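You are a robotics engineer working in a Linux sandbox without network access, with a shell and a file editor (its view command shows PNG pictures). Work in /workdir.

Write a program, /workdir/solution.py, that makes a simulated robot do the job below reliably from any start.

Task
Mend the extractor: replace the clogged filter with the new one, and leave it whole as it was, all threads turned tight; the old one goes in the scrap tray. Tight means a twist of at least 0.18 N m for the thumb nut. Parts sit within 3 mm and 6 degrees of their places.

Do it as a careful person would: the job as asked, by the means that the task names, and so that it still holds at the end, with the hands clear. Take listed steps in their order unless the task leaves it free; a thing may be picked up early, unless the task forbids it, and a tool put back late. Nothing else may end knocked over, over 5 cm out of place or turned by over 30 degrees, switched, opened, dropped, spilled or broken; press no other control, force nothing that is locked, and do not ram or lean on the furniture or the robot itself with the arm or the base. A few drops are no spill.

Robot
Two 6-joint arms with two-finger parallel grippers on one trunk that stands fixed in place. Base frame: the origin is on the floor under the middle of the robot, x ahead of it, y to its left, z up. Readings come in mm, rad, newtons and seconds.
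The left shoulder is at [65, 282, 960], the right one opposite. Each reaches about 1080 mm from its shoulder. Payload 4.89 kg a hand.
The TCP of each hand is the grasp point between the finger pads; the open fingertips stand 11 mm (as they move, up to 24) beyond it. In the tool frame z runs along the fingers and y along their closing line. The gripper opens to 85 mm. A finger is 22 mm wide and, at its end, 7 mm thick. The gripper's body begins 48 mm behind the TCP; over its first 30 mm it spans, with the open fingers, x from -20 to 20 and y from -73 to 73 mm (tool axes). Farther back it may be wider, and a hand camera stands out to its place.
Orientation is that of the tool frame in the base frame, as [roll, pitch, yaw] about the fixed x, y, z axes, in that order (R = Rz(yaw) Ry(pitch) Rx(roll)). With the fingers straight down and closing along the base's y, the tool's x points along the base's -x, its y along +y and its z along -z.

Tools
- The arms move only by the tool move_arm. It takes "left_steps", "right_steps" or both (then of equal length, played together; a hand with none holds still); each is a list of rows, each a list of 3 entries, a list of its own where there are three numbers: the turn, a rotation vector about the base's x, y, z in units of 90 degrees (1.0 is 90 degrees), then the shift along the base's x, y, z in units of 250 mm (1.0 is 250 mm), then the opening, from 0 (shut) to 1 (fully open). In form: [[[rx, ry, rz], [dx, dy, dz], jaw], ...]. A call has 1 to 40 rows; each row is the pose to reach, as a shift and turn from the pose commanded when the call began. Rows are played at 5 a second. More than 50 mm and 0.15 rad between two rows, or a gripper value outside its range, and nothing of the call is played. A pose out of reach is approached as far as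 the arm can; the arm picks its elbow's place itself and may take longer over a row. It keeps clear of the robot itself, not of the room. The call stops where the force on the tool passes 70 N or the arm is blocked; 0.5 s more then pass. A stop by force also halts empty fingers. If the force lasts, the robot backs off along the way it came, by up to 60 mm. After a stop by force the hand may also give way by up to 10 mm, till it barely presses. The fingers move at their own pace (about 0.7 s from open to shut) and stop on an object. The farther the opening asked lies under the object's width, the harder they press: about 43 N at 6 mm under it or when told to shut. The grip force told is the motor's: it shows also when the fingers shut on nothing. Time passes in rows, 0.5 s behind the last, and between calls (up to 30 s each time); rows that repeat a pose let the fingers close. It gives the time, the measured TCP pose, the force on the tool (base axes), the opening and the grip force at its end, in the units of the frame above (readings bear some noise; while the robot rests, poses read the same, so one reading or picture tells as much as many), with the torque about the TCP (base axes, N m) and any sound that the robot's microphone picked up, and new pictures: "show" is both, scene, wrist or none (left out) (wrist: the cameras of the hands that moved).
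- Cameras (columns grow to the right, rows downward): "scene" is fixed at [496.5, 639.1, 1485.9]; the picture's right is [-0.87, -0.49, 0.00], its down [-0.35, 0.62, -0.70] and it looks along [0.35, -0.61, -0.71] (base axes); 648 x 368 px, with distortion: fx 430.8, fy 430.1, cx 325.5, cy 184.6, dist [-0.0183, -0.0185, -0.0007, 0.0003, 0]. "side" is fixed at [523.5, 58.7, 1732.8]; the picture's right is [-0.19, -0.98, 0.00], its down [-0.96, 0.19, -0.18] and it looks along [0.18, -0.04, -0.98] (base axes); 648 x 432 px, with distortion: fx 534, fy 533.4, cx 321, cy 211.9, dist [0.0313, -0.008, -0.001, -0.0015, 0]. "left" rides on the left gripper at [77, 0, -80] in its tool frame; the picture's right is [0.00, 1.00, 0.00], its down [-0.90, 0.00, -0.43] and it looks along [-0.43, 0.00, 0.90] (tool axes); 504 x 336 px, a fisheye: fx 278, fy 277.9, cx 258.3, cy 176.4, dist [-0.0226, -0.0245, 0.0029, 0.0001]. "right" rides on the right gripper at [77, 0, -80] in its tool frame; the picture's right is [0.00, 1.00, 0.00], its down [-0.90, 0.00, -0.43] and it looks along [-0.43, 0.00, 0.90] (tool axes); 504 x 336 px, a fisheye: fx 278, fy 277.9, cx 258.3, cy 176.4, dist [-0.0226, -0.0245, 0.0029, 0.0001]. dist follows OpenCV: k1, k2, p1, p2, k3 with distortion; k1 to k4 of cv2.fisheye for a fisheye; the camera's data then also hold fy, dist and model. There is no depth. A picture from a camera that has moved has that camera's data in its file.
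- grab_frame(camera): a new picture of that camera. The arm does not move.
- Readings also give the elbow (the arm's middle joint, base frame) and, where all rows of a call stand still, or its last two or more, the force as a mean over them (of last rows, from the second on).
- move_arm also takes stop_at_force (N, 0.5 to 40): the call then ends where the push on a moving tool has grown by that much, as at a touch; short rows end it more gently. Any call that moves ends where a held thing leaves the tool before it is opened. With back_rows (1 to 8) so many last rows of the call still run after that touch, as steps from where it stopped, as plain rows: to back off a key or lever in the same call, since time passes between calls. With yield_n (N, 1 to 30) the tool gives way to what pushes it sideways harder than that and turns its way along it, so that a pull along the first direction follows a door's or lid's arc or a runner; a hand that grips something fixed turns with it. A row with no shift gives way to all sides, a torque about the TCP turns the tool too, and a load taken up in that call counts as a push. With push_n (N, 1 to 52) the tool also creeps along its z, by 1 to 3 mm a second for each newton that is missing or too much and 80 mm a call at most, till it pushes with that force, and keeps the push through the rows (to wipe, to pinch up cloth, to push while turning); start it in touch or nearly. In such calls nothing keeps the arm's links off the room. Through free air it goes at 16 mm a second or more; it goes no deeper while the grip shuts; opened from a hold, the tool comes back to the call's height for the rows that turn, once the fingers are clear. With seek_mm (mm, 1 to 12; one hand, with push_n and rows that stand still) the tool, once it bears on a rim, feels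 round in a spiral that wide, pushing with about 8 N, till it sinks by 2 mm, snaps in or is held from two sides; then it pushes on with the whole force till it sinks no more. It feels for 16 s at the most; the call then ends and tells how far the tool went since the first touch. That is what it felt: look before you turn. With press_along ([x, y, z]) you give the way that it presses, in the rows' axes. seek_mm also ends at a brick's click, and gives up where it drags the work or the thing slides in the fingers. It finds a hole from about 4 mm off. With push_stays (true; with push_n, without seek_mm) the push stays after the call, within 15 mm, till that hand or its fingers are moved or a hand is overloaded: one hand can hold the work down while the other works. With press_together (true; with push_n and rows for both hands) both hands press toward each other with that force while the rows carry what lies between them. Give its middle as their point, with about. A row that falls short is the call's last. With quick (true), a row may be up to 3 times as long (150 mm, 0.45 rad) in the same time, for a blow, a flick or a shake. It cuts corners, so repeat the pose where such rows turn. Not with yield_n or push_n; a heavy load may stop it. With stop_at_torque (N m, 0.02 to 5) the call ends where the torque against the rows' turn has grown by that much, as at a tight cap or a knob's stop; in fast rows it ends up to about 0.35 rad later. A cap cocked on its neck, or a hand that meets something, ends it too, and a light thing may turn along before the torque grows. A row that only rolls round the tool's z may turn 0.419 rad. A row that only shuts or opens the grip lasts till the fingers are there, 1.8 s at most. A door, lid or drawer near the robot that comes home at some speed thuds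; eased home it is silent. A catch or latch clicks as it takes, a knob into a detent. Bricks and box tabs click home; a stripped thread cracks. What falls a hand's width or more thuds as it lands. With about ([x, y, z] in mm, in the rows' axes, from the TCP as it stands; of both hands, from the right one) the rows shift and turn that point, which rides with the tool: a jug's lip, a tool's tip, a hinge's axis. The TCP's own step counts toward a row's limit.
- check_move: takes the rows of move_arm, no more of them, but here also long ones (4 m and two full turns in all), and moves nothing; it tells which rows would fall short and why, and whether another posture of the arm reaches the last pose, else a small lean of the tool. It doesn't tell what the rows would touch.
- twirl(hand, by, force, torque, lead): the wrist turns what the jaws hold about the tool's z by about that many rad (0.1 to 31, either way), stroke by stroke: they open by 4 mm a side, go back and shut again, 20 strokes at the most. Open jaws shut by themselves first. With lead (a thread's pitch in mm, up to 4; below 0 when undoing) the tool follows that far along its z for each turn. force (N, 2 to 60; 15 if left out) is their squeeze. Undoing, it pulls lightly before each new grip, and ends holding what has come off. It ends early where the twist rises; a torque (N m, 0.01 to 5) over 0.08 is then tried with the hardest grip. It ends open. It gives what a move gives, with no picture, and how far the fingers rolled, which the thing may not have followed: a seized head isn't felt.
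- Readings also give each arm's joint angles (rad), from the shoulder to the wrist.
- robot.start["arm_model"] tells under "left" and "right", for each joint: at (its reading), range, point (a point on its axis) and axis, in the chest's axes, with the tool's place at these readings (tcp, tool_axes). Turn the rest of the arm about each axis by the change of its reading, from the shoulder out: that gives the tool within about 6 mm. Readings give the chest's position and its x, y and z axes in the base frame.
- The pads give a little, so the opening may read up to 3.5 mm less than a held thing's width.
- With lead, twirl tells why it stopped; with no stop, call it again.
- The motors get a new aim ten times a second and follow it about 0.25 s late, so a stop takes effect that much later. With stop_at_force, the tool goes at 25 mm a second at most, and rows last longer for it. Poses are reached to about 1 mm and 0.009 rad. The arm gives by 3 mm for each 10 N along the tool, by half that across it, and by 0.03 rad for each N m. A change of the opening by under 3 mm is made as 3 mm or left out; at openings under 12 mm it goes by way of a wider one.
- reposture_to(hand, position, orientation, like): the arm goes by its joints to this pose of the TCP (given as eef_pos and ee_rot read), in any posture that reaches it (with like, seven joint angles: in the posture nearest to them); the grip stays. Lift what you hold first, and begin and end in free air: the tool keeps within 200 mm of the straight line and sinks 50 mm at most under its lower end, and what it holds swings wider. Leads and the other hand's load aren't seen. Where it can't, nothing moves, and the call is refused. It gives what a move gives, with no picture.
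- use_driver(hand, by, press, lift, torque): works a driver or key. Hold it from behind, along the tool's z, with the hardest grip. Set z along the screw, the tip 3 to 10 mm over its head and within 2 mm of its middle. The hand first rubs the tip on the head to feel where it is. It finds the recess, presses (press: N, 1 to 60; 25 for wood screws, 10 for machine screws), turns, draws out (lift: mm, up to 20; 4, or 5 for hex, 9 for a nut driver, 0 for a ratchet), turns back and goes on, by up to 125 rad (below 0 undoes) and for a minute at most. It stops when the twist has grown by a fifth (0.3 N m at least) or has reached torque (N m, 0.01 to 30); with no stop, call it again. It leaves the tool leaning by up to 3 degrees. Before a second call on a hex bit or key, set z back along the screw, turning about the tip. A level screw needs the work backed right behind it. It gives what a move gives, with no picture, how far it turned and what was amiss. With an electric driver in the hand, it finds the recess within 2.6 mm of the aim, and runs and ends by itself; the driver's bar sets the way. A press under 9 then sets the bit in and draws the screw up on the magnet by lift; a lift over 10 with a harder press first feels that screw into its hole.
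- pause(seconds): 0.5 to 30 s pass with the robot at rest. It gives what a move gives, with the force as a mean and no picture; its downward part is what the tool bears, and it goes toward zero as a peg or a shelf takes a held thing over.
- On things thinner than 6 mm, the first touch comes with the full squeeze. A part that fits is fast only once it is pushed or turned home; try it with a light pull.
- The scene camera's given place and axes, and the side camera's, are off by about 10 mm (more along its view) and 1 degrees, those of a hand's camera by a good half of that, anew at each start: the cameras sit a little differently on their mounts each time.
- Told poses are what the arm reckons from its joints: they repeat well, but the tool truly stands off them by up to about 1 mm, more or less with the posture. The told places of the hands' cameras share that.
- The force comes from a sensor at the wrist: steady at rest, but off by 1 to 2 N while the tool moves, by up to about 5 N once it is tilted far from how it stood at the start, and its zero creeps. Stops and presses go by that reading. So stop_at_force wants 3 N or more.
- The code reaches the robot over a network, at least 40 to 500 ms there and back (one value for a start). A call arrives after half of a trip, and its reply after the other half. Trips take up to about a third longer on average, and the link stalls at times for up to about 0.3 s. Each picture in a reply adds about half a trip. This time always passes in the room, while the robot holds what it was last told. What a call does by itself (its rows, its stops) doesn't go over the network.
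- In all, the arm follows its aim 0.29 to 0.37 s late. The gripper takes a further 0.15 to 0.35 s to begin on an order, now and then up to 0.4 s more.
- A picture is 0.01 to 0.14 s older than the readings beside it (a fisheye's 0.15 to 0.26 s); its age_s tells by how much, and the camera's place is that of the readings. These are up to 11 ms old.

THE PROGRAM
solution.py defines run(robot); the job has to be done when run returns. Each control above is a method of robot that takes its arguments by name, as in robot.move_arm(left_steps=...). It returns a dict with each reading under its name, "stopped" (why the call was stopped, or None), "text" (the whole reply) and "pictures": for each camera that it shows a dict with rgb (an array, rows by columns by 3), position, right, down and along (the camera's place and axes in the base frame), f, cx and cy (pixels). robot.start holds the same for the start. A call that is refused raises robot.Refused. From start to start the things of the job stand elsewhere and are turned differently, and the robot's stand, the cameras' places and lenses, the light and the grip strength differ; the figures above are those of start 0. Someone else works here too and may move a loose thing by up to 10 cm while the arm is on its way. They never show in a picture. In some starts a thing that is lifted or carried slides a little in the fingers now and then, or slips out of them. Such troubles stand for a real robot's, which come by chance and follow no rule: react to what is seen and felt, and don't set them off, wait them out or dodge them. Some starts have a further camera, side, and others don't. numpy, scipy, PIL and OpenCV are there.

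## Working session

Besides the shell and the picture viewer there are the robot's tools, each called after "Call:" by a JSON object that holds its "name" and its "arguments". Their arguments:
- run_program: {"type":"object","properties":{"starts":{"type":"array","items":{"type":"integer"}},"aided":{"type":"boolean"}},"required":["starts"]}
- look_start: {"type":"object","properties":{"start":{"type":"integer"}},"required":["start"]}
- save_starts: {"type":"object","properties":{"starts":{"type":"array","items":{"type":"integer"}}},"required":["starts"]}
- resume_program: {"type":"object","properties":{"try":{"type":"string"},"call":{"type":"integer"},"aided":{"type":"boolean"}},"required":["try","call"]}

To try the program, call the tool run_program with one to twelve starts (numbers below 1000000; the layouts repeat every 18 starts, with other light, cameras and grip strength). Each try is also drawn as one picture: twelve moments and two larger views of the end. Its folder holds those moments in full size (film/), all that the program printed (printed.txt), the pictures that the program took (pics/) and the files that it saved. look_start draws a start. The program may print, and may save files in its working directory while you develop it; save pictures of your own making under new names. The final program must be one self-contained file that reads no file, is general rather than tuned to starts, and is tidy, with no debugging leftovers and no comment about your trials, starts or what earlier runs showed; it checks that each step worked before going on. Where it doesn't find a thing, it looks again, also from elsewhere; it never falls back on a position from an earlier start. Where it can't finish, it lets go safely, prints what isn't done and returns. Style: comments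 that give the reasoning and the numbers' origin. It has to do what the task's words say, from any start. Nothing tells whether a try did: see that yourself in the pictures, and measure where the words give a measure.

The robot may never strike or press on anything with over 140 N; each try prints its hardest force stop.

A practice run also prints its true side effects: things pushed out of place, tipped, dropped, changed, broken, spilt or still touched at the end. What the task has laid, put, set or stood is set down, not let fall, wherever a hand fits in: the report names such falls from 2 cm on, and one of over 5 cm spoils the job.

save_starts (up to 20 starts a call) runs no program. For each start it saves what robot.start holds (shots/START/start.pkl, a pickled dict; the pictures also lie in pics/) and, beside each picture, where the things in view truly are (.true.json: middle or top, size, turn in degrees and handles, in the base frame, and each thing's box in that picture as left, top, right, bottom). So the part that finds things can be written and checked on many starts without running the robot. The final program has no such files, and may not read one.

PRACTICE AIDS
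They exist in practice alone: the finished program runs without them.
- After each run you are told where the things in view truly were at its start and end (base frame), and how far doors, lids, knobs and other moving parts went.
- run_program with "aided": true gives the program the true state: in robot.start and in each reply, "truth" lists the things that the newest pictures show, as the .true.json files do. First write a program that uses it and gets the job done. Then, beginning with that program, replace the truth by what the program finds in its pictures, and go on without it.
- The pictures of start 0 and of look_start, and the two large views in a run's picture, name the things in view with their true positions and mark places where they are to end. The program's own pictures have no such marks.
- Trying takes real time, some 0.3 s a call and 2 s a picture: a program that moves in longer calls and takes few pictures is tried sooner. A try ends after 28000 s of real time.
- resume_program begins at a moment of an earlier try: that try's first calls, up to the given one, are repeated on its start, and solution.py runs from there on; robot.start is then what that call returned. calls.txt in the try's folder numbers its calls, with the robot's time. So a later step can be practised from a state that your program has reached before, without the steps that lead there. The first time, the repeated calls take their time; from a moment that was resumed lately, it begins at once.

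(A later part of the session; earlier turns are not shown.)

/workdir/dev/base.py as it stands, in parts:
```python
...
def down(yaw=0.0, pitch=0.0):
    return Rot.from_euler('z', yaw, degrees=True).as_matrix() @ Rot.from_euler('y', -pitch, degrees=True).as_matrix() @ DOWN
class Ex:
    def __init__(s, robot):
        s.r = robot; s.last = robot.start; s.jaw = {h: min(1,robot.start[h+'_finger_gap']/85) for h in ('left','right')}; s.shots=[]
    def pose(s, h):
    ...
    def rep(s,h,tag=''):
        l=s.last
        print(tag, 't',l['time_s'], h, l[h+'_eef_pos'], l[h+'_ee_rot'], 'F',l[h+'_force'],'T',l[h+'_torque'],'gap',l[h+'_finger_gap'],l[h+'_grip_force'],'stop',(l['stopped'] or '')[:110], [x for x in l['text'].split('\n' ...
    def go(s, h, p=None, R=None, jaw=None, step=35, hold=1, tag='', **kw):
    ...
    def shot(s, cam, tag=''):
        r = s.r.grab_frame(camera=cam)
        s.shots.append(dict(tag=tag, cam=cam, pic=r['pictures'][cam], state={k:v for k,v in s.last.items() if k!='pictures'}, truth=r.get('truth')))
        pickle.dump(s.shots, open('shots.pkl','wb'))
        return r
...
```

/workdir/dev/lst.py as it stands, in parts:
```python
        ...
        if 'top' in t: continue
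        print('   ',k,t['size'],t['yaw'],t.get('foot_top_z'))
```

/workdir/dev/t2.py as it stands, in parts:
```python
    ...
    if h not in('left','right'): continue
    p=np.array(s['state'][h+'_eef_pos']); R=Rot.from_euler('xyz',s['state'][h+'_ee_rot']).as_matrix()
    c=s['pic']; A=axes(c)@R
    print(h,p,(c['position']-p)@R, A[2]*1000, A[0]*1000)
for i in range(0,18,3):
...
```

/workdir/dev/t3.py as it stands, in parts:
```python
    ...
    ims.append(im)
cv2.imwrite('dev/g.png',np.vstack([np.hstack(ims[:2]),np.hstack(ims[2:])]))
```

```bash
cd /workdir; cat > dev/vis.py <<'E'
import numpy as np
import cv2
from scipy.optimize import least_squares
from scipy.spatial.transform import Rotation


# --------------------------------------------------------------------------
# Poses: 4x4 matrices in mm. Angles are in degrees unless they say otherwise.
# --------------------------------------------------------------------------

def pose(x=0.0, y=0.0, z=0.0, yaw=0.0):
    """A level pose."""
    c, s = np.cos(np.radians(yaw)), np.sin(np.radians(yaw))
    return np.array([[c, -s, 0, x], [s, c, 0, y], [0, 0, 1, z], [0, 0, 0, 1.0]])


def nudge(six):
    """The pose for a shift (mm) and a rotation vector (degrees)."""
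    T = np.eye(4)
    T[:3, :3] = Rotation.from_rotvec(six[3:], degrees=True).as_matrix()
    T[:3, 3] = six[:3]
    return T


def inv(T):
    return np.linalg.inv(T)


def apply(T, points):
    return np.asarray(points, float) @ T[:3, :3].T + T[:3, 3]


def yaw_of(T):
    return np.degrees(np.arctan2(T[1, 0], T[0, 0]))


def tilt_of(T):
    return np.degrees(np.arccos(np.clip(T[2, 2], -1, 1)))


def wrap(angle, period):
    return (angle + period / 2) % period - period / 2


# --------------------------------------------------------------------------
# Pictures
# --------------------------------------------------------------------------

class View:
    """A picture with its lens, its place and, for a hand camera, the tool's pose."""

    def __init__(self, picture, tool=None, mount=None, gap=None):
        self.lens = picture
        self.rgb = picture["rgb"].astype(np.float32)
        self.tool, self.gap = tool, gap
        if tool is None:
            self.camera = np.eye(4)
            self.camera[:3, :3] = np.array([picture[k] for k in ("right", "down", "along")]).T
            self.camera[:3, 3] = picture["position"]
        else:
            self.camera = tool @ mount

    def pixels(self, points, camera=None):
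        """Where points of the base frame fall in the picture (OpenCV's lens models)."""
        x, y, z = np.moveaxis(apply(inv(self.camera if camera is None else camera), points), -1, 0)
        k = self.lens["dist"]
        if self.lens["model"] == "fisheye":
            r = np.hypot(x, y) + 1e-9
            angle = np.minimum(np.arctan2(r, z), 1.5)
            a2 = angle * angle
            scale = angle * (1 + a2 * (k[0] + a2 * (k[1] + a2 * (k[2] + a2 * k[3])))) / r
            u, v = x * scale, y * scale
        else:
            a, b = (np.clip(w / np.maximum(z, 1.0), -1.5, 1.5) for w in (x, y))
            r2 = a * a + b * b
            scale = 1 + r2 * (k[0] + r2 * (k[1] + r2 * k[4]))
            u = a * scale + 2 * k[2] * a * b + k[3] * (r2 + 2 * a * a)
            v = b * scale + k[2] * (r2 + 2 * b * b) + 2 * k[3] * a * b
        return np.stack([self.lens["f"] * u + self.lens["cx"],
                         self.lens["fy"] * v + self.lens["cy"]], -1)

    def shows(self, points):
        """Which points lie in the picture and not behind the hand's own fingers."""
        u, v = np.moveaxis(self.pixels(points), -1, 0)
        rows, columns = self.rgb.shape[:2]
        shown = (u > 3) & (u < columns - 4) & (v > 3) & (v < rows - 4)
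        if self.tool is None:
            return shown
        # The fisheye's image circle ends about 275 px from its middle.
        shown &= np.hypot(u - self.lens["cx"], v - self.lens["cy"]) < 268
        eye = apply(inv(self.tool), self.camera[:3, 3])
        ray = apply(inv(self.tool), points) - eye
        tip = fingertip(self.gap) + 2
        for face in (12.0, 0.0, -12.0):  # slices through the 22 mm wide fingers
            part = (face - eye[0]) / np.minimum(ray[..., 0], -1e-6)
            y, z = np.abs(eye[1] + part * ray[..., 1]), eye[2] + part * ray[..., 2]
            outer = self.gap / 2 + 10 + 0.3 * (tip - z) + np.maximum(0, tip - z - 35)
            shown &= ~((part < 1) & (z < tip) & (y > self.gap / 2 - 2) & (y < outer))
        return shown

    def sample(self, image, pixels):
        pixels = pixels.astype(np.float32)
        return cv2.remap(image, pixels[..., 0], pixels[..., 1], cv2.INTER_CUBIC,
                         borderMode=cv2.BORDER_REPLICATE)


def fingertip(gap):
    """How far the fingertips stand beyond the TCP: 24 mm shut, 11 mm at 85 mm."""
    return 24.0 - 13.0 * (gap / 85.0) ** 2.6


def plane_grid(frame, half, step):
    """Points of a frame's xy plane; x runs down the rows and y along the columns."""
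    xs, ys = (np.arange(-round(h / step), round(h / step) + 1) * step for h in half)
    return apply(frame, np.stack([*np.meshgrid(xs, ys, indexing="ij"),
                                  np.zeros((len(xs), len(ys)))], -1))


# --------------------------------------------------------------------------
# Parts, known by the edges of their top faces
# --------------------------------------------------------------------------

def rectangle(x0, x1, y0, y1, sign=1, corner=1.5, step=2.5):
    """Edge points (x, y, nx, ny); the normals point outward, or inward for a sign of -1."""
    def along(a, b):
        return np.linspace(a + corner, b - corner, max(1, round((b - a - 2 * corner) / step) + 1))
    return ([(x, y, 0, n * sign) for x in along(x0, x1) for y, n in ((y0, -1), (y1, 1))]
            + [(x, y, n * sign, 0) for y in along(y0, y1) for x, n in ((x0, -1), (x1, 1))])


def circle(x, radius, count, sign=1):
    angles = np.arange(count) * 2 * np.pi / count
    return [(x + radius * c, radius * s, c * sign, s * sign)
            for c, s in zip(np.cos(angles), np.sin(angles))]


class Shape:
    """A flat face at height top that is brighter in the colour mix than what borders it."""

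    def __init__(self, edges, top, mix, contrast, wall=0.0, period=360.0):
        edges = np.array(edges, float)
        self.points = np.column_stack([edges[:, :2], np.full(len(edges), top)])
        self.normals = np.column_stack([edges[:, 2:], np.zeros(len(edges))])
        self.top, self.wall, self.period, self.contrast = top, wall, period, contrast
        self.mix = np.array(mix, np.float32)
        self.radius = np.hypot(*edges[:, :2].T).max()


def grille_edges():
    bars = np.arange(-40.0, 41.0, 10.0)
    slots = zip([-50.0, *(bars + 1.5)], [*(bars - 1.5), 50.0])
    return (rectangle(-75, 75, -62, 62, corner=7, step=2)
            + [e for x0, x1 in slots for y0, y1 in ((-50, -5), (5, 50))
               for e in rectangle(x0, x1, y0, y1, -1, corner=2.5, step=5)])


GRILLE = Shape(grille_edges(), 4.0, (0, -1, 1), 2.0, wall=4.0, period=180)
NUT = Shape(circle(0, 12.8, 40) + circle(0, 2.8, 12, -1), 15.0, (1, 0, 0), 8.0, period=0)
FILTER = Shape(rectangle(-50, 50, -50, 50, corner=3), 12.0, (0.5, 0.5, 0), 8.0, period=90)
TRAY = Shape(rectangle(-80, 80, -75, 75, corner=10), 28.0, (1, 0, -1), 10.0, period=180)


def search(view, shape, frame, reach, turns, lifts=(0.0,), step=1.0, count=1):
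    """The best (score, pose) matches for a part within reach (mm) of a frame, in its plane.

    The picture is flattened onto the plane of the part's top face. The score is the
    share of the part's edges that meet a colour step of the right direction there.
    """
    rim = int(shape.radius / step) + 2
    half = (np.round(np.broadcast_to(reach, 2) / step) + rim) * step
    image = view.rgb @ shape.mix
    kernels = []
    for turn in turns:
        kernel = np.zeros((2 * rim + 1, 2 * rim + 1, 3), np.float32)
        cells = np.round(apply(pose(yaw=turn), shape.points)[:, :2] / step).astype(int) + rim
        normals = apply(pose(yaw=turn), shape.normals)
        normals[:, 2] = 1
        np.add.at(kernel, tuple(cells.T), normals / len(cells))
        kernels.append(kernel)
    matches = []
    for lift in lifts:
        grid = plane_grid(frame @ pose(z=shape.top + lift), half, step)
        shown = view.shows(grid).astype(np.float32)
        flat = cv2.GaussianBlur(view.sample(image, view.pixels(grid)), (0, 0), 1.0)
        slope = -np.stack(np.gradient(flat), -1)
        slope *= (shown / (np.linalg.norm(slope, axis=-1) + shape.contrast / 2))[..., None]
        for turn, kernel in zip(turns, kernels):
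            met = cv2.matchTemplate(slope, kernel[..., :2].copy(), cv2.TM_CCORR)
            seen = cv2.matchTemplate(shown, kernel[..., 2].copy(), cv2.TM_CCORR)
            score = met / np.maximum(seen, 0.6)  # a mostly hidden part can't score well
            for _ in range(count):
                i, j = np.unravel_index(score.argmax(), score.shape)
                x, y = (np.array([i, j]) - np.array(score.shape) // 2) * step
                matches.append((float(score[i, j]), frame @ pose(x, y, lift, turn)))
                cv2.circle(score, (int(j), int(i)), rim, -1.0, -1)
    best = []
    for score, T in sorted(matches, key=lambda match: -match[0]):
        if all(np.linalg.norm(T[:2, 3] - other[:2, 3]) > shape.radius for _, other in best):
            best.append((score, T))
    return best[:count]


def find_edges(view, shape, T, span):
    """Looks up to span mm across each edge of a part at pose T for the steepest colour step.

    Gives the part's points, the pixels found, the normals there, and how many were sought.
    """
    points, normals = apply(T, shape.points), shape.normals @ T[:3, :3].T
    sight = view.camera[:3, 3] - points
    # Where the side wall below an edge faces the camera it smears the step: leave that out.
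    wall_width = shape.wall * np.sum(sight * normals, 1) / np.abs(sight @ T[:3, 2])
    use = view.shows(points + span * normals) & view.shows(points - span * normals) & (wall_width < 0.4)
    if not use.any():
        return np.zeros((0, 3)), np.zeros((0, 2)), np.zeros((0, 2)), 0
    points, normals = points[use], normals[use]
    at = view.pixels(points)
    tangent = view.pixels(points + np.cross(T[:3, 2], normals)) - at
    tangent /= np.linalg.norm(tangent, axis=1, keepdims=True)
    across = tangent[:, ::-1] * [1, -1]
    per_mm = np.sum((view.pixels(points + normals) - at) * across, 1)
    across *= np.sign(per_mm)[:, None]
    limit = np.maximum(span * np.abs(per_mm), 1.5)
    offsets = np.arange(-np.ceil(limit.max()) - 1.5, np.ceil(limit.max()) + 1.75, 0.5)
    line = at[:, None] + offsets[:, None] * across[:, None]
    image = view.rgb @ shape.mix
    profile = np.mean([view.sample(image, line + s * tangent[:, None]) for s in (-1, 0, 1)], 0)
    slope = (profile[:, :-4] + profile[:, 1:-3] - profile[:, 3:-1] - profile[:, 4:]) / 3
    offsets = offsets[2:-2]
    peak = np.where(np.abs(offsets) <= limit[:, None], slope, -np.inf).argmax(1)
    before, top, after = (slope[np.arange(len(at)), peak + k] for k in (-1, 0, 1))
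    good = (top > shape.contrast) & (top >= before) & (top >= after)
    shift = offsets[peak] + 0.25 * (after - before) / np.maximum(2 * top - before - after, 1e-6)
    return (shape.points[use][good], (at + shift[:, None] * across)[good], across[good], use.sum())


def edge_errors(view, edges, T, camera=None):
    """How far (px) the found edges lie from those of a part at pose T."""
    points, found, across, _ = edges
    return np.sum((view.pixels(apply(T, points), camera) - found) * across, 1)


def solve(residuals, count):
    """Least squares in which edges over half a pixel off count less and less."""
    return least_squares(residuals, np.zeros(count), loss="cauchy", f_scale=0.5, max_nfev=25).x


def refine(view, shape, T, slack, spans=(3.0, 1.5, 1.0)):
    """Fits a part's pose to its edges; slack says how far each of its six freedoms may go.

    Gives the pose and the share of the edges in view that lie within a pixel of it.
    """
    start, six, slack = T, np.zeros(6), np.array(slack, float)
    for span in spans:
        edges = find_edges(view, shape, T, span)
        if len(edges[0]) < 12:
            return T, 0.0
        before = six
        six = before + solve(lambda d: np.concatenate(
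            [edge_errors(view, edges, start @ nudge((before + d) * slack)), 0.3 * (before + d)]), 6)
        T = start @ nudge(six * slack)
    return T, float(np.sum(np.abs(edge_errors(view, edges, T)) < 1) / edges[3])


def nominal_mount():
    """The hand camera in the tool frame, as specified."""
    T = np.eye(4)
    T[:3, :3] = np.array([[0, 1, 0], [-0.9026, 0, -0.4305], [-0.4305, 0, 0.9026]]).T
    T[:3, 3] = 77, 0, -80
    return T
E
cat > dev/t4.py <<'E'
import sys; sys.path.insert(0,'dev')
from vis import *; import pickle, time
np.set_printoptions(precision=2,suppress=True,linewidth=200)
def tool_of(st,h):
    T=np.eye(4); T[:3,:3]=Rotation.from_euler('xyz',st[h+'_ee_rot']).as_matrix(); T[:3,3]=st[h+'_eef_pos']; return T
def mkview(s,src='state',mount=None):
    h=s['cam']; mount=nominal_mount() if mount is None else mount
    if src=='told':
        c=View(s['pic']).camera; c[:3,:3]=Rotation.from_matrix(c[:3,:3]).as_matrix(); tool=c@inv(nominal_mount())
    else: tool=tool_of(s.get(src,s['state']),h)
    return View(s['pic'],tool,mount,s['state'][h+'_finger_gap'])
def truth(s,name):
    return [pose(t['centre'][0],t['centre'][1],t['foot_top_z'][0],t['yaw']) for t in s['truth'] if name in t['name'] and 'centre' in t]
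def calibrate(views,fits):
    G0=fits[0]; M0=inv(views[0].tool)@views[0].camera; x=np.zeros(10)
    un=lambda x:(M0@nudge(x[:6]), G0@pose(*x[6:]))
    edges=[find_edges(v,GRILLE,T,1.0) for v,T in zip(views,fits)]
    def res(x):
        M,G=un(x)
        return np.concatenate([edge_errors(v,e,G,v.tool@M) for v,e in zip(views,edges)]+[x[:6]/[8,8,8,1,1,1]])
    x=least_squares(res,x).x
    x=x+solve(lambda d:res(x+d),10)
    return (*un(x),x,res(x))
if __name__=='__main__':
  for st in (0,5,10,14):
    S=pickle.load(open(f'runs/007_start{st}/shots.pkl','rb'))
    for h in('left','right'):
      for src in ('state','after','told'):
        ss=[s for s in S if s['cam']==h and s['tag']=='cal']
        if h=='right': ss=ss[:5]
        G=truth(ss[0],'grille')[0]
        views=[mkview(s,src) for s in ss]; fits=[]; t=time.time(); sc=[]
        for v in views:
            (s1,T),=search(v,GRILLE,G,15,[0],np.arange(-15,16,3)); T,q=refine(v,GRILLE,T,[10,10,10,2,2,2]); fits.append(T); sc.append((s1,q))
        M,Gf,x,r=calibrate(views,fits)
        print(st,h,src,'err',Gf[:3,3]-G[:3,3],round(yaw_of(Gf)+90,2),'mount',x[:6],'rms',np.round(np.median(abs(r))*1.48,2),np.min(sc,0),round(time.time()-t,1))
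E
python3 dev/t4.py
```

```text
0 left state err [-0.16  0.32 -0.29] 0.0 mount [-1.39  3.17 -7.23  0.48  0.02  0.08] rms 0.31 [0.68 0.76] 4.0
0 left after err [-0.07  0.35 -1.63] -0.16 mount [-1.06  2.29 -5.86  0.39 -0.09  0.2 ] rms 0.32 [0.68 0.76] 3.5
0 left told err [ 0.17  0.68 -0.88] -0.32 mount [-0.4   2.74 -6.71  0.4  -0.29  0.31] rms 0.36 [0.69 0.76] 3.4
0 right state err [-1.83  2.74 24.19] 6.42 mount [ -9.69   6.66 -33.05  -0.3    3.46  -6.27] rms 0.46 [0.76 0.85] 3.3
0 right after err [-1.66  2.54 28.32] 5.9 mount [ -8.98   8.37 -36.78  -0.29   3.26  -5.77] rms 0.43 [0.76 0.86] 3.4
0 right told err [ 1.62 -0.02 22.18] -0.18 mount [  0.23   4.87 -30.55  -0.31   0.59  -0.32] rms 0.43 [0.77 0.86] 3.0
5 left state err [-0.22 -0.18  0.77] 0.94 mount [  1.19   0.33 -13.58   0.29   0.82  -0.69] rms 0.44 [0.67 0.72] 4.0
5 left after err [-0.25 -0.21  0.77] 0.73 mount [  1.63   0.29 -13.54   0.28   0.68  -0.52] rms 0.42 [0.67 0.72] 4.0
5 left told err [-0.06 -0.3  -0.56] 0.98 mount [  0.79  -0.71 -12.37   0.16   0.92  -0.73] rms 0.43 [0.67 0.72] 4.3
5 right state err [ 0.41 -0.44 22.17] 0.14 mount [  1.    16.19 -18.97  -0.04   0.4   -0.37] rms 0.57 [0.79 0.76] 2.9
5 right after err [ 0.28  0.24 55.54] 20.8 mount [-23.87  34.32 -47.19  -0.02   9.28 -19.  ] rms 0.52 [0.79 0.77] 3.4
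5 right told err [-0.78 -0.35  5.26] -0.49 mount [ 1.89 12.94 -2.97 -0.07  0.06  0.19] rms 0.48 [0.79 0.76] 3.0
10 left state err [-0.28 -0.38  0.35] -0.22 mount [-4.68 -0.22 -5.78  0.04 -0.04  0.42] rms 0.4 [0.66 0.81] 3.6
10 left after err [-0.01  0.05 -0.3 ] 0.21 mount [-5.29 -0.35 -5.09  0.07  0.16  0.  ] rms 0.41 [0.66 0.8 ] 3.8
10 left told err [0.4  0.18 0.82] 0.22 mount [-5.63  0.68 -6.22  0.18  0.31  0.02] rms 0.42 [0.66 0.8 ] 3.9
10 right state err [ 0.65 -0.17 81.93] 3.28 mount [ -7.1   37.99 -74.37  -0.26   1.4   -2.59] rms 0.3 [0.79 0.87] 3.1
10 right after err [ 0.65 -0.18 87.84] 3.6 mount [ -7.71  40.59 -79.55  -0.24   1.61  -2.89] rms 0.33 [0.8  0.87] 3.3
10 right told err [ 1.6  -1.13 45.2 ] 4.86 mount [ -9.56  21.98 -40.2   -0.2    2.21  -4.03] rms 0.25 [0.79 0.87] 3.0
14 left state err [0.35 0.13 1.57] -0.52 mount [-1.42  1.14 -3.45 -0.17 -0.83  0.77] rms 0.48 [0.69 0.76] 4.2
14 left after err [0.37 0.14 0.69] -0.53 mount [-1.51  0.57 -2.59 -0.23 -0.83  0.79] rms 0.44 [0.69 0.76] 4.4
14 left told err [0.51 0.37 0.75] -0.16 mount [-2.41  0.44 -2.93 -0.33 -0.54  0.49] rms 0.41 [0.69 0.76] 4.0
14 right state err [ 0.36 -0.15 50.26] -0.33 mount [ -4.83  20.78 -46.74   0.47  -0.37  -0.11] rms 0.43 [0.71 0.78] 3.0
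14 right after err [ 0.34 -0.08 31.13] -0.31 mount [ -5.18  12.46 -29.32   0.45  -0.27  -0.11] rms 0.47 [0.71 0.78] 2.9
14 right told err [ 1.75 -0.93 -3.18] -0.4 mount [-5.08 -2.67  2.55  0.5  -0.3  -0.04] rms 0.48 [0.7  0.78] 2.9
```

```bash
cd /workdir; cat > dev/t5.py <<'E'
import sys; sys.path.insert(0,'dev')
from t4 import *
from collections import defaultdict
acc=defaultdict(list)
for st in (0,5,10,14):
    S=pickle.load(open(f'runs/007_start{st}/shots.pkl','rb'))
    ss=[s for s in S if s['cam']=='left' and s['tag']=='cal']
    G=truth(ss[0],'grille')[0]
    views=[mkview(s) for s in ss]; fits=[]; rr=[]
    for v in views:
        (s1,T),=search(v,GRILLE,G,15,[0],np.arange(-15,16,3)); T,q=refine(v,GRILLE,T,[10,10,10,5,5,5]); fits.append(T)
        e=find_edges(v,GRILLE,T,1.0); r=edge_errors(v,e,T); rr.append(np.median(abs(r))*1.48)
        for P,x in zip(e[0],r):
            i=np.argmin(np.linalg.norm(GRILLE.points-P,axis=1)); n=GRILLE.normals[i]
            key=('x',abs(P[0])) if n[0] else ('y',abs(P[1])); acc[key].append(-x)
    print(st,'per-view rms',np.round(rr,2))
    for src in ('state','after','told'):
        vs=[mkview(s,src) for s in ss]
        cams=[inv(v.camera)@T for v,T in zip(views,fits)]
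        M,Gf,x,r=calibrate(vs,[v.camera@c for v,c in zip(vs,cams)])
        D=np.array([np.r_[(d:=inv(Gf)@v.tool@M@c)[:3,3],Rotation.from_matrix(d[:3,:3]).as_rotvec(degrees=True)] for v,c in zip(vs,cams)])
        print('   ',src,D.std(0))
for k in sorted(acc): print(k,len(acc[k]),np.round(np.median(acc[k]),2),end=' | ')
print()
for st in (0,10):
    S=pickle.load(open(f'runs/007_start{st}/shots.pkl','rb'))
    ss=[s for s in S if s['tag']=='small']; F=truth(ss[0],'new')[0]
    for src in ('state','told'):
        o=[]
        for s in ss:
            v=mkview(s,src); (s1,T),=search(v,FILTER,F,15,[0],np.arange(-15,16,3)); T,q=refine(v,FILTER,T,[10,10,10,.01,.01,5]); o.append([*T[:3,3],yaw_of(T),s1,q])
        print(st,src,np.mean(o,0),np.std(o,0))
E
python3 dev/t5.py
```

```text
0 per-view rms [0.24 0.15 0.24 0.15 0.29 0.15 0.25]
    state [0.1  0.16 0.06 0.11 0.15 0.03]
    after [0.08 0.26 0.06 0.05 0.19 0.07]
    told [0.11 0.18 0.13 0.05 0.16 0.05]
5 per-view rms [0.46 0.3  0.38 0.27 0.48 0.23 0.44]
    state [0.17 0.14 0.13 0.53 0.16 0.14]
    after [0.15 0.15 0.12 0.52 0.15 0.12]
    told [0.07 0.12 0.1  0.43 0.17 0.13]
10 per-view rms [0.31 0.19 0.3  0.19 0.32 0.17 0.34]
    state [0.14 0.23 0.2  0.26 0.15 0.05]
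    after [0.14 0.34 0.23 0.28 0.21 0.1 ]
    told [0.08 0.31 0.18 0.31 0.2  0.05]
14 per-view rms [0.39 0.22 0.47 0.23 0.45 0.2  0.45]
    state [0.09 0.34 0.18 0.38 0.11 0.06]
    after [0.09 0.3  0.24 0.33 0.1  0.05]
    told [0.06 0.22 0.2  0.25 0.11 0.03]
('x', np.float64(1.5)) 585 0.19 | ('x', np.float64(8.5)) 559 0.21 | ('x', np.float64(11.5)) 635 0.17 | ('x', np.float64(18.5)) 365 0.07 | ('x', np.float64(21.5)) 751 0.22 | ('x', np.float64(28.5)) 321 0.05 | ('x', np.float64(31.5)) 784 0.21 | ('x', np.float64(38.5)) 306 -0.04 | ('x', np.float64(41.5)) 790 0.25 | ('x', np.float64(50.0)) 213 0.19 | ('x', np.float64(75.0)) 1935 -0.06 | ('y', np.float64(5.0)) 350 0.35 | ('y', np.float64(50.0)) 216 0.29 | ('y', np.float64(62.0)) 2819 -0.03 | 
0 state [ 743.51  324.5   734.04 -119.76    0.9     0.99] [0.09 0.08 0.13 0.02 0.   0.  ]
0 told [ 743.57  324.78  733.81 -119.75    0.9     0.99] [0.06 0.12 0.11 0.02 0.   0.  ]
10 state [801.5  152.3  736.38 128.95   0.9    0.97] [0.1  0.09 0.05 0.03 0.   0.  ]
10 told [801.96 152.29 736.21 128.88   0.9    0.97] [0.06 0.11 0.12 0.01 0.   0.  ]
```

```bash
cd /workdir; cat > dev/t6.py <<'E'
import sys; sys.path.insert(0,'dev')
from t4 import *
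ims=[]
for st,k in ((5,0),(5,1),(14,2),(10,6)):
    S=pickle.load(open(f'runs/007_start{st}/shots.pkl','rb'))
    s=[s for s in S if s['cam']=='left' and s['tag']=='cal'][k]
    G=truth(s,'grille')[0]; v=mkview(s)
    (s1,T),=search(v,GRILLE,G,15,[0],np.arange(-15,16,3)); T,q=refine(v,GRILLE,T,[10,10,10,5,5,5])
    e=find_edges(v,GRILLE,T,1.0); r=edge_errors(v,e,T)
    im=cv2.resize(s['pic']['rgb'][:,:,::-1],None,fx=3,fy=3,interpolation=cv2.INTER_CUBIC)
    for u,n,x in zip(e[1],e[2],r):
        a=u*3+1; b=a-n*x*15
        cv2.line(im,tuple(np.int32(a*16)),tuple(np.int32(b*16)),(0,0,255) if x<0 else (0,255,0),1,cv2.LINE_AA,4)
    ims.append(im[130:830,330:1230])
cv2.imwrite('dev/g.png',np.vstack([np.hstack(ims[:2]),np.hstack(ims[2:])]))
E
python3 dev/t6.py
```

```text
(no output)
```

View /workdir/dev/g.png

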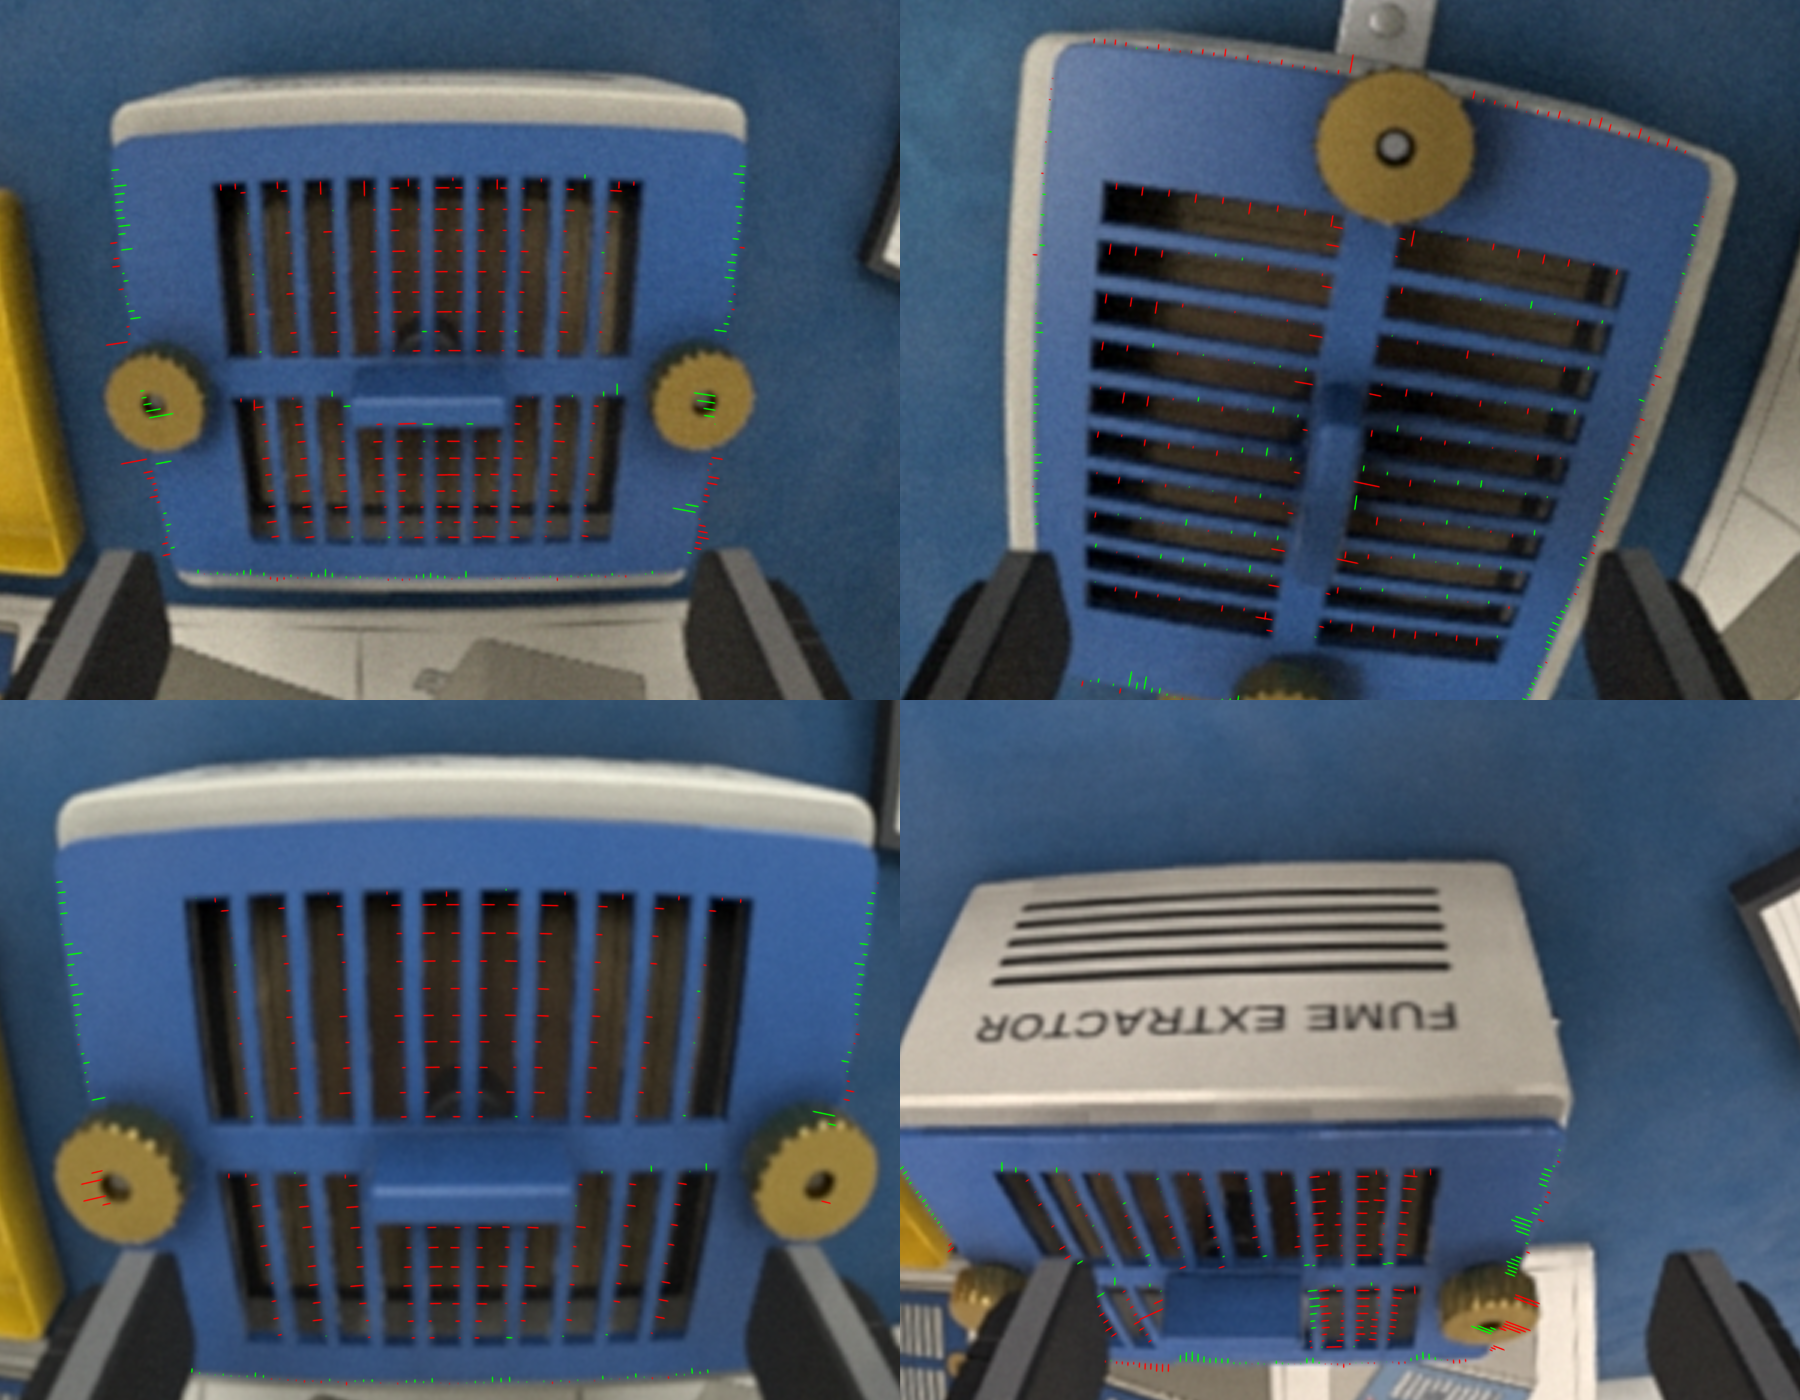

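```bash
cd /workdir; python3 - <<'E'
s=open('dev/vis.py').read()
s=s.replace("""        self.tool, self.gap = tool, gap
""","""        # The lens blurs in linear light; only there is an edge's steepest point unbiased.
        self.linear = 255 * (self.rgb / 255) ** GAMMA
        self.tool, self.gap = tool, gap
""")
s=s.replace("""    image = view.rgb @ shape.mix
    profile""","""    image = view.linear @ shape.mix
    profile""")
s=s.replace("class View:","GAMMA = 2.2\n\n\nclass View:")
open('dev/vis.py','w').write(s)
E
sed -i 's/^acc=defaultdict(list)/import vis; vis.GAMMA=float(sys.argv[1]); acc=defaultdict(list)/; s/for src in (.state.,.after.,.told.):/for src in ("state",):/; s/print(k,len/print(k[0],float(k[1]),len/' dev/t5.py; for g in 1.8 2.2 2.6; do python3 dev/t5.py $g | head -9; done
```

```text
0 per-view rms [0.27 0.24 0.34 0.26 0.26 0.22 0.27]
    state [0.11 0.39 0.28 0.34 0.14 0.07]
5 per-view rms [0.21 0.21 0.26 0.2  0.3  0.23 0.25]
    state [0.17 0.19 0.23 0.13 0.3  0.12]
10 per-view rms [0.15 0.17 0.16 0.23 0.29 0.17 0.21]
    state [0.18 0.26 0.26 0.31 0.24 0.07]
14 per-view rms [0.17 0.22 0.21 0.24 0.22 0.22 0.23]
    state [0.04 0.13 0.21 0.12 0.15 0.04]
x 1.5 578 -0.15 | x 8.5 564 -0.12 | x 11.5 628 -0.16 | x 18.5 366 -0.13 | x 21.5 758 -0.15 | x 28.5 322 -0.12 | x 31.5 811 -0.12 | x 38.5 306 -0.09 | x 41.5 799 -0.06 | x 50.0 213 0.25 | x 75.0 1949 -0.0 | y 5.0 353 -0.08 | y 50.0 216 0.13 | y 62.0 3025 0.09 | 
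0 per-view rms [0.36 0.28 0.43 0.3  0.28 0.24 0.38]
    state [0.19 0.5  0.43 0.46 0.14 0.09]
5 per-view rms [0.3  0.23 0.42 0.27 0.38 0.28 0.34]
    state [0.18 0.33 0.39 0.09 0.34 0.12]
10 per-view rms [0.21 0.18 0.22 0.27 0.43 0.21 0.27]
    state [0.23 0.37 0.34 0.42 0.26 0.08]
14 per-view rms [0.29 0.26 0.32 0.28 0.31 0.25 0.38]
    state [0.1  0.14 0.32 0.25 0.17 0.05]
x 1.5 563 -0.23 | x 8.5 556 -0.19 | x 11.5 616 -0.25 | x 18.5 366 -0.16 | x 21.5 759 -0.24 | x 28.5 322 -0.13 | x 31.5 811 -0.22 | x 38.5 306 -0.06 | x 41.5 800 -0.15 | x 50.0 212 0.31 | x 75.0 1915 0.02 | y 5.0 347 -0.23 | y 50.0 216 0.1 | y 62.0 3020 0.11 | 
0 per-view rms [0.43 0.3  0.53 0.29 0.25 0.26 0.47]
    state [0.27 0.62 0.55 0.56 0.15 0.1 ]
5 per-view rms [0.38 0.26 0.53 0.32 0.39 0.29 0.41]
    state [0.21 0.51 0.53 0.11 0.39 0.12]
10 per-view rms [0.28 0.2  0.26 0.29 0.46 0.22 0.29]
    state [0.27 0.47 0.5  0.56 0.28 0.09]
14 per-view rms [0.39 0.33 0.4  0.31 0.36 0.28 0.5 ]
    state [0.16 0.25 0.43 0.36 0.19 0.07]
x 1.5 552 -0.3 | x 8.5 548 -0.25 | x 11.5 602 -0.31 | x 18.5 366 -0.18 | x 21.5 750 -0.29 | x 28.5 323 -0.13 | x 31.5 811 -0.26 | x 38.5 288 -0.03 | x 41.5 799 -0.2 | x 50.0 212 0.38 | x 75.0 1848 0.03 | y 5.0 341 -0.36 | y 50.0 216 0.1 | y 62.0 3008 0.12 | 
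```

```bash
cd /workdir; python3 - <<'E'
s=open('dev/vis.py').read()
s=s.replace("""    start, six, slack = T, np.zeros(6), np.array(slack, float)
""","""    # A seventh unknown is the glow (px) by which bright faces look wider than they are.
    start, x, scale = T, np.zeros(7), np.append(slack, 0.3)
""")
s=s.replace("""        before = six
        six = before + solve(lambda d: np.concatenate(
            [edge_errors(view, edges, start @ nudge((before + d) * slack)), 0.3 * (before + d)]), 6)
        T = start @ nudge(six * slack)
""","""
        def residuals(d):
            *six, glow = (x + d) * scale
            return np.append(edge_errors(view, edges, start @ nudge(six)) + glow, 0.3 * (x + d))

        x = x + solve(residuals, 7)
        T = start @ nudge((x * scale)[:6])
""")
open('dev/vis.py','w').write(s)
s=open('dev/t4.py').read()
s=s.replace("x=np.zeros(10)","x=np.zeros(11)").replace("pose(*x[6:])","pose(*x[6:10])").replace("v.tool@M) for v,e in zip(views,edges)]","v.tool@M)+x[10] for v,e in zip(views,edges)]").replace("res(x+d),10)","res(x+d),11)")
open('dev/t4.py','w').write(s)
s=open('dev/t5.py').read()
s=s.replace("rr.append(np.median(abs(r))*1.48)","r-=np.median(r); rr.append(np.median(abs(r))*1.48)").replace("print('   ',src,D.std(0))","print('   ',src,D.std(0),'err',Gf[:3,3]-G[:3,3],round(yaw_of(Gf)+90,2),round(x[10],2))")
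open('dev/t5.py','w').write(s)
E
for g in 1.0 1.4 1.8; do python3 dev/t5.py $g | head -9; done
```

```text
0 per-view rms [0.16 0.16 0.16 0.16 0.2  0.14 0.18]
    state [0.09 0.1  0.25 0.13 0.16 0.03] err [-0.13  0.29 -0.19] -0.0 0.24
5 per-view rms [0.22 0.26 0.27 0.25 0.37 0.25 0.36]
    state [0.18 0.16 0.13 0.36 0.17 0.11] err [-0.28 -0.22  0.41] 0.98 0.4
10 per-view rms [0.2  0.2  0.19 0.17 0.23 0.2  0.24]
    state [0.12 0.23 0.25 0.22 0.28 0.07] err [-0.15 -0.48  0.19] -0.24 0.35
14 per-view rms [0.19 0.23 0.22 0.21 0.27 0.2  0.29]
    state [0.07 0.26 0.21 0.37 0.1  0.06] err [0.3  0.06 2.16] -0.48 0.49
x 1.5 578 -0.0 | x 8.5 572 -0.03 | x 11.5 633 0.01 | x 18.5 365 -0.06 | x 21.5 754 0.05 | x 28.5 322 -0.11 | x 31.5 803 0.1 | x 38.5 288 -0.18 | x 41.5 791 0.16 | x 50.0 213 0.03 | x 75.0 1929 -0.07 | y 5.0 351 0.24 | y 50.0 216 0.03 | y 62.0 2820 -0.02 | 
0 per-view rms [0.14 0.17 0.13 0.2  0.14 0.21 0.14]
    state [0.06 0.28 0.25 0.17 0.13 0.05] err [-0.3   0.29 -0.97] -0.2 -0.08
5 per-view rms [0.18 0.21 0.19 0.18 0.25 0.2  0.23]
    state [0.16 0.1  0.15 0.25 0.23 0.12] err [-0.33 -0.22  0.81] 1.49 0.1
10 per-view rms [0.13 0.16 0.13 0.17 0.15 0.13 0.18]
    state [0.1  0.19 0.21 0.24 0.22 0.06] err [-0.16 -0.12  0.34] 0.06 0.06
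14 per-view rms [0.15 0.18 0.14 0.19 0.21 0.19 0.19]
    state [0.05 0.2  0.2  0.16 0.15 0.04] err [0.2  0.07 1.78] -0.71 0.15
x 1.5 585 -0.05 | x 8.5 569 -0.02 | x 11.5 632 -0.05 | x 18.5 366 -0.08 | x 21.5 755 -0.03 | x 28.5 322 -0.07 | x 31.5 811 -0.0 | x 38.5 288 -0.06 | x 41.5 797 0.03 | x 50.0 213 0.23 | x 75.0 1957 -0.03 | y 5.0 355 0.13 | y 50.0 216 0.13 | y 62.0 2819 0.04 | 
0 per-view rms [0.18 0.23 0.16 0.26 0.14 0.27 0.21]
    state [0.07 0.48 0.3  0.29 0.15 0.08] err [-0.42  0.31 -1.74] -0.4 -0.27
5 per-view rms [0.18 0.21 0.18 0.19 0.25 0.22 0.22]
    state [0.18 0.17 0.24 0.18 0.3  0.12] err [-0.38 -0.22  1.06] 1.77 -0.1
10 per-view rms [0.13 0.15 0.16 0.22 0.2  0.17 0.21]
    state [0.13 0.24 0.18 0.3  0.2  0.07] err [-0.16  0.15  0.47] 0.29 -0.1
14 per-view rms [0.17 0.21 0.19 0.24 0.2  0.23 0.2 ]
    state [0.05 0.14 0.27 0.11 0.18 0.05] err [0.1  0.09 2.06] -0.64 -0.07
x 1.5 580 -0.06 | x 8.5 564 -0.01 | x 11.5 627 -0.08 | x 18.5 366 -0.07 | x 21.5 759 -0.08 | x 28.5 323 -0.05 | x 31.5 811 -0.08 | x 38.5 306 0.01 | x 41.5 797 -0.04 | x 50.0 213 0.37 | x 75.0 1952 0.0 | y 5.0 354 0.06 | y 50.0 216 0.15 | y 62.0 2957 0.09 | 
```

```bash
cd /workdir; sed -i 's/^GAMMA = 2.2/GAMMA = 1.4/' dev/vis.py; cat dev/base.py > solution.py; cat >> solution.py <<'E'
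def run(robot):
    st=robot.pause(seconds=0.5); robot.start.update(st)
    e = Ex(robot); h='right'; e.jaw[h]=0
    def T(n): 
        x=[(t['centre'],t['yaw'],t['tilt']) for t in e.last['truth'] if n in t['name'] and 'centre' in t]; print('   TRUTH',x); return x
    e.go(h, [685,-150,900], down(90))
    e.go(h, [685,-150,785], down(90))
    e.go(h, [685,-150,765], down(90), step=1, stop_at_force=6, tag='set')
    e.go(h, jaw=40, hold=2)
    e.go(h, [685,-150,820]); e.go(h,[685,-84.5,820], down(90)); e.shot(h); T('nut')
    e.go(h,[685,-84.5,770]); e.go(h,jaw=0,hold=3,tag='grip'); e.go(h,[685,-84.5,810]); e.go(h,[680,70,810],down(0)); e.go(h,[680,70,775]); e.go(h,[680,70,755],step=1,stop_at_force=5,tag='set')
    e.go(h,jaw=36,hold=2); e.go(h,[680,70,900]); e.go(h, [807,80,900], down(0)); e.go(h, [807,80,828], down(0))
    e.go(h, jaw=0, hold=3, tag='grip')
    e.go(h, [807,80,890], step=8, tag='lift')
    e.go(h, [842,-145,890]); e.go(h, [842,-145,790])
    e.go(h, [842,-145,770], step=1, stop_at_force=6, tag='set')
    e.go(h, jaw=40, hold=2)
    e.go(h, [842,-145,900]); e.go(h, [685,-150,900], down(90))
    h='left'
    e.go(h, [742,323,860], down(-30), jaw=36)
    e.go(h, [742,323,778], down(-30))
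    e.go(h, jaw=0, hold=3, tag='grip')
    e.go(h, [742,323,890], tag='lift')
    e.go(h, [807,80,890], down(0)); e.shot(h); T('new')
    for dx,dy,yaw in [(0,0,0),(1.5,0,0),(0,2.5,0),(0,0,2),(0,0,3.5),(0,0,0)]:
        e.go(h, [807+dx,80+dy,864], down(yaw)); e.go(h, [807+dx,80+dy,864], down(yaw), tag='pre'); e.shot(h); T('new')
        e.go(h, [807+dx,80+dy,824], down(yaw), step=1.5, stop_at_force=8, tag=f'ins {dx} {dy} {yaw}'); T('new')
        if (dx,dy,yaw)==(0,0,0) and hasattr(e,'x'): break
        e.x=1
        p,R=e.pose(h); e.go(h,[p[0],p[1],866], step=6)
    e.go(h, jaw=40, hold=2); e.go(h,[807,80,920]); e.shot(h); T('new'); e.go(h,[680,300,1000])
    h='right'; e.shot(h); g=T('grille')[0][0]
    e.go(h,[g[0],g[1],820],down(90),jaw=30); e.shot(h); e.go(h,[g[0],g[1],768],down(90)); e.go(h,jaw=0,hold=3,tag='grip'); e.go(h,[g[0],g[1],885]); e.shot(h)
    e.go(h,[807,80,885],down(90)); e.shot(h); T('grille')
    for i,(dx,dy,yaw) in enumerate([(0,0,0),(1,0,0),(2,0,0),(0,1.2,0),(0,2.2,0),(0,0,1.2),(0,0,0)]):
        e.go(h, [807+dx,80+dy,870], down(90+yaw)); e.go(h, [807+dx,80+dy,870], down(90+yaw), tag='pre'); e.shot(h); T('grille')
        e.go(h, [807+dx,80+dy,844], down(90+yaw), step=1, stop_at_force=8, tag=f'ins {dx} {dy} {yaw}'); e.shot(h); T('grille')
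        if i==6: break
        p,R=e.pose(h); e.go(h,[p[0],p[1],872], step=6)
    e.go(h, jaw=40, hold=2); e.go(h,[807,80,920]); e.shot(h); T('grille')
    e.go(h,[690,-10,900],down(0)); e.go(h,[690,-10,810]); e.shot(h); T('nut'); e.go(h,[690.3,-9.8,765.5]); e.go(h,jaw=0,hold=3,tag='grip'); e.shot(h); e.go(h,[690,-10,880]); e.go(h,[807,14.5,880]); e.shot(h)
    for i,(dx,dy) in enumerate([(0,0),(1,0),(2,0),(0,1.5),(0,3),(0,0)]):
        e.go(h, [807+dx,14.5+dy,866], down(0)); e.go(h, [807+dx,14.5+dy,866], down(0), tag='pre'); e.shot(h); T('nut')
        e.go(h, [807+dx,14.5+dy,848], down(0), step=1, stop_at_force=5, tag=f'ins {dx} {dy}'); T('nut')
        if i==5: break
        p,R=e.pose(h); e.go(h,[p[0],p[1],868], step=6)
    for i in range(5):
        e.last = robot.twirl(hand=h, by=31, lead=1.0, force=20, torque=0.3); e.rep(h,'twirl'); e.shot(h); T('nut')
        if e.last['stopped']: break
E
```

```text
(no output)
```

Call:
{"name": "resume_program", "arguments": {"try": "runs/005_start0", "call": 63, "aided": true}}

```text
start 0: the program ran to its end; ended at 1002 s after 162 calls; force stops 0; side effects: none; picture: runs/008_start0/film.png
truly, at the start (base frame, mm): new filter middle [742.0, 323.0, 753.0], turned -120.0 degrees; filter grille middle [807.0, 80.0, 832.0], turned -90.0 degrees; thumb nut middle [807.0, 146.0, 831.0], turned -90.0 degrees; thumb nut middle [807.0, 15.0, 831.0], turned -90.0 degrees; clogged filter middle [807.0, 80.0, 803.0], turned -90.0 degrees; scrap tray top [842.0, -145.0, 744.0], turned -90.0 degrees; scrap tray middle [842.0, -145.0, 754.0], turned -90.0 degrees
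truly, at the end (base frame, mm): new filter middle [807.0, 80.0, 803.0], turned -89.0 degrees; filter grille middle [807.0, 80.0, 832.0], turned -90.0 degrees; thumb nut middle [680.0, 70.0, 748.0], turned 115.0 degrees; thumb nut middle [807.0, 14.0, 831.0], turned -114.0 degrees; clogged filter middle [842.0, -145.0, 757.0], turned -90.0 degrees; scrap tray top [842.0, -145.0, 744.0], turned -90.0 degrees; scrap tray middle [842.0, -145.0, 754.0], turned -90.0 degrees; extractor leaflet middle [1040.0, 139.0, 873.0], turned -91.0 degrees
the commanded pose now  []
   TRUTH [([680.0, 70.0, 748.0], 115.0, 0), ([807.0, 15.0, 841.0], -78.0, 0)]
 t 818.9 right [807.0, 16.3, 868.0] [3.14, -0.001, -3.138] F [-1.8, -0.9, -1.0] T [0.14, -0.24, -0.03] gap 25.3 42.6 stop  []
 t 820.3 right [806.3, 17.3, 866.9] [3.14, 0.0, -3.138] F [-2.1, -1.0, -0.8] T [0.14, -0.29, -0.03] gap 25.3 43.0 stop  []
pre t 821.7 right [807.1, 17.7, 865.5] [3.14, 0.0, 3.135] F [-1.6, -1.2, -1.0] T [0.18, -0.21, -0.03] gap 25.3 43.1 stop  []
   TRUTH [([680.0, 70.0, 748.0], 115.0, 0), ([807.0, 18.0, 848.0], -79.0, 0)]
ins 0 3 t 824.7 right [807.7, 17.4, 861.5] [3.14, 0.0, 3.136] F [-1.1, -0.5, 0.2] T [0.07, -0.18, -0.02] gap 25.3 42.9 stop stopped in row 9 (right hand): the force on the tool changed by as much as was asked; the commanded pose now l []
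   TRUTH [([680.0, 70.0, 748.0], 115.0, 0), ([807.0, 17.0, 844.0], -79.0, 0)]
 t 826.3 right [807.4, 17.4, 867.6] [3.14, -0.002, 3.135] F [-1.2, -0.9, -0.4] T [0.13, -0.15, -0.02] gap 25.3 43.0 stop  []
 t 827.6 right [807.5, 14.0, 866.5] [-3.136, 0.003, -3.138] F [-1.0, 0.1, -0.6] T [-0.02, -0.13, -0.02] gap 25.3 43.0 stop  []
pre t 828.9 right [807.2, 15.0, 866.5] [3.14, -0.001, -3.14] F [-1.7, -0.2, -0.2] T [0.02, -0.23, -0.01] gap 25.3 42.5 stop  []
   TRUTH [([680.0, 70.0, 748.0], 115.0, 0), ([807.0, 15.0, 848.0], -78.0, 0)]
ins 0 0 t 832.6 right [807.3, 14.8, 855.8] [3.14, -0.001, -3.138] F [-0.9, -0.9, 0.3] T [0.09, -0.17, -0.02] gap 25.3 42.8 stop stopped in row 12 (right hand): the force on the tool changed by as much as was asked; the commanded pose now  []
   TRUTH [([680.0, 70.0, 748.0], 115.0, 0), ([807.0, 14.0, 837.0], -78.0, 0)]
twirl t 899.5 right [806.6, 14.3, 854.5] [3.133, 0.0, 0.88] F [-1.0, -0.1, -0.4] T [0.02, -0.13, -0.02] gap 38.4 0.1 stop  ['fingers rolled: 17.977', 'strokes: 7']
   TRUTH [([680.0, 70.0, 748.0], 115.0, 0), ([807.0, 14.0, 835.0], -26.0, 0)]
twirl t 963.9 right [807.2, 14.5, 851.8] [-3.137, 0.007, 0.874] F [-1.2, -0.5, 0.0] T [0.06, -0.16, -0.03] gap 38.4 0.0 stop  ['fingers rolled: 15.708', 'strokes: 6']
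   TRUTH [([680.0, 70.0, 748.0], 115.0, 0), ([807.0, 15.0, 832.0], 155.0, 0)]
twirl t 1001.2 right [806.9, 14.5, 851.5] [-3.14, -0.01, -2.792] F [-1.1, -1.3, -0.5] T [0.18, -0.15, -0.02] gap 38.4 0.0 stop the twist at the wrist rose to the torque asked for ['fingers rolled: 4.398', 'strokes: 4', 'stopped: the twist at the wrist rose to the torque asked for']
   TRUTH [([680.0, 70.0, 748.0], 115.0, 0), ([807.0, 14.0, 831.0], -114.0, 0)]
```

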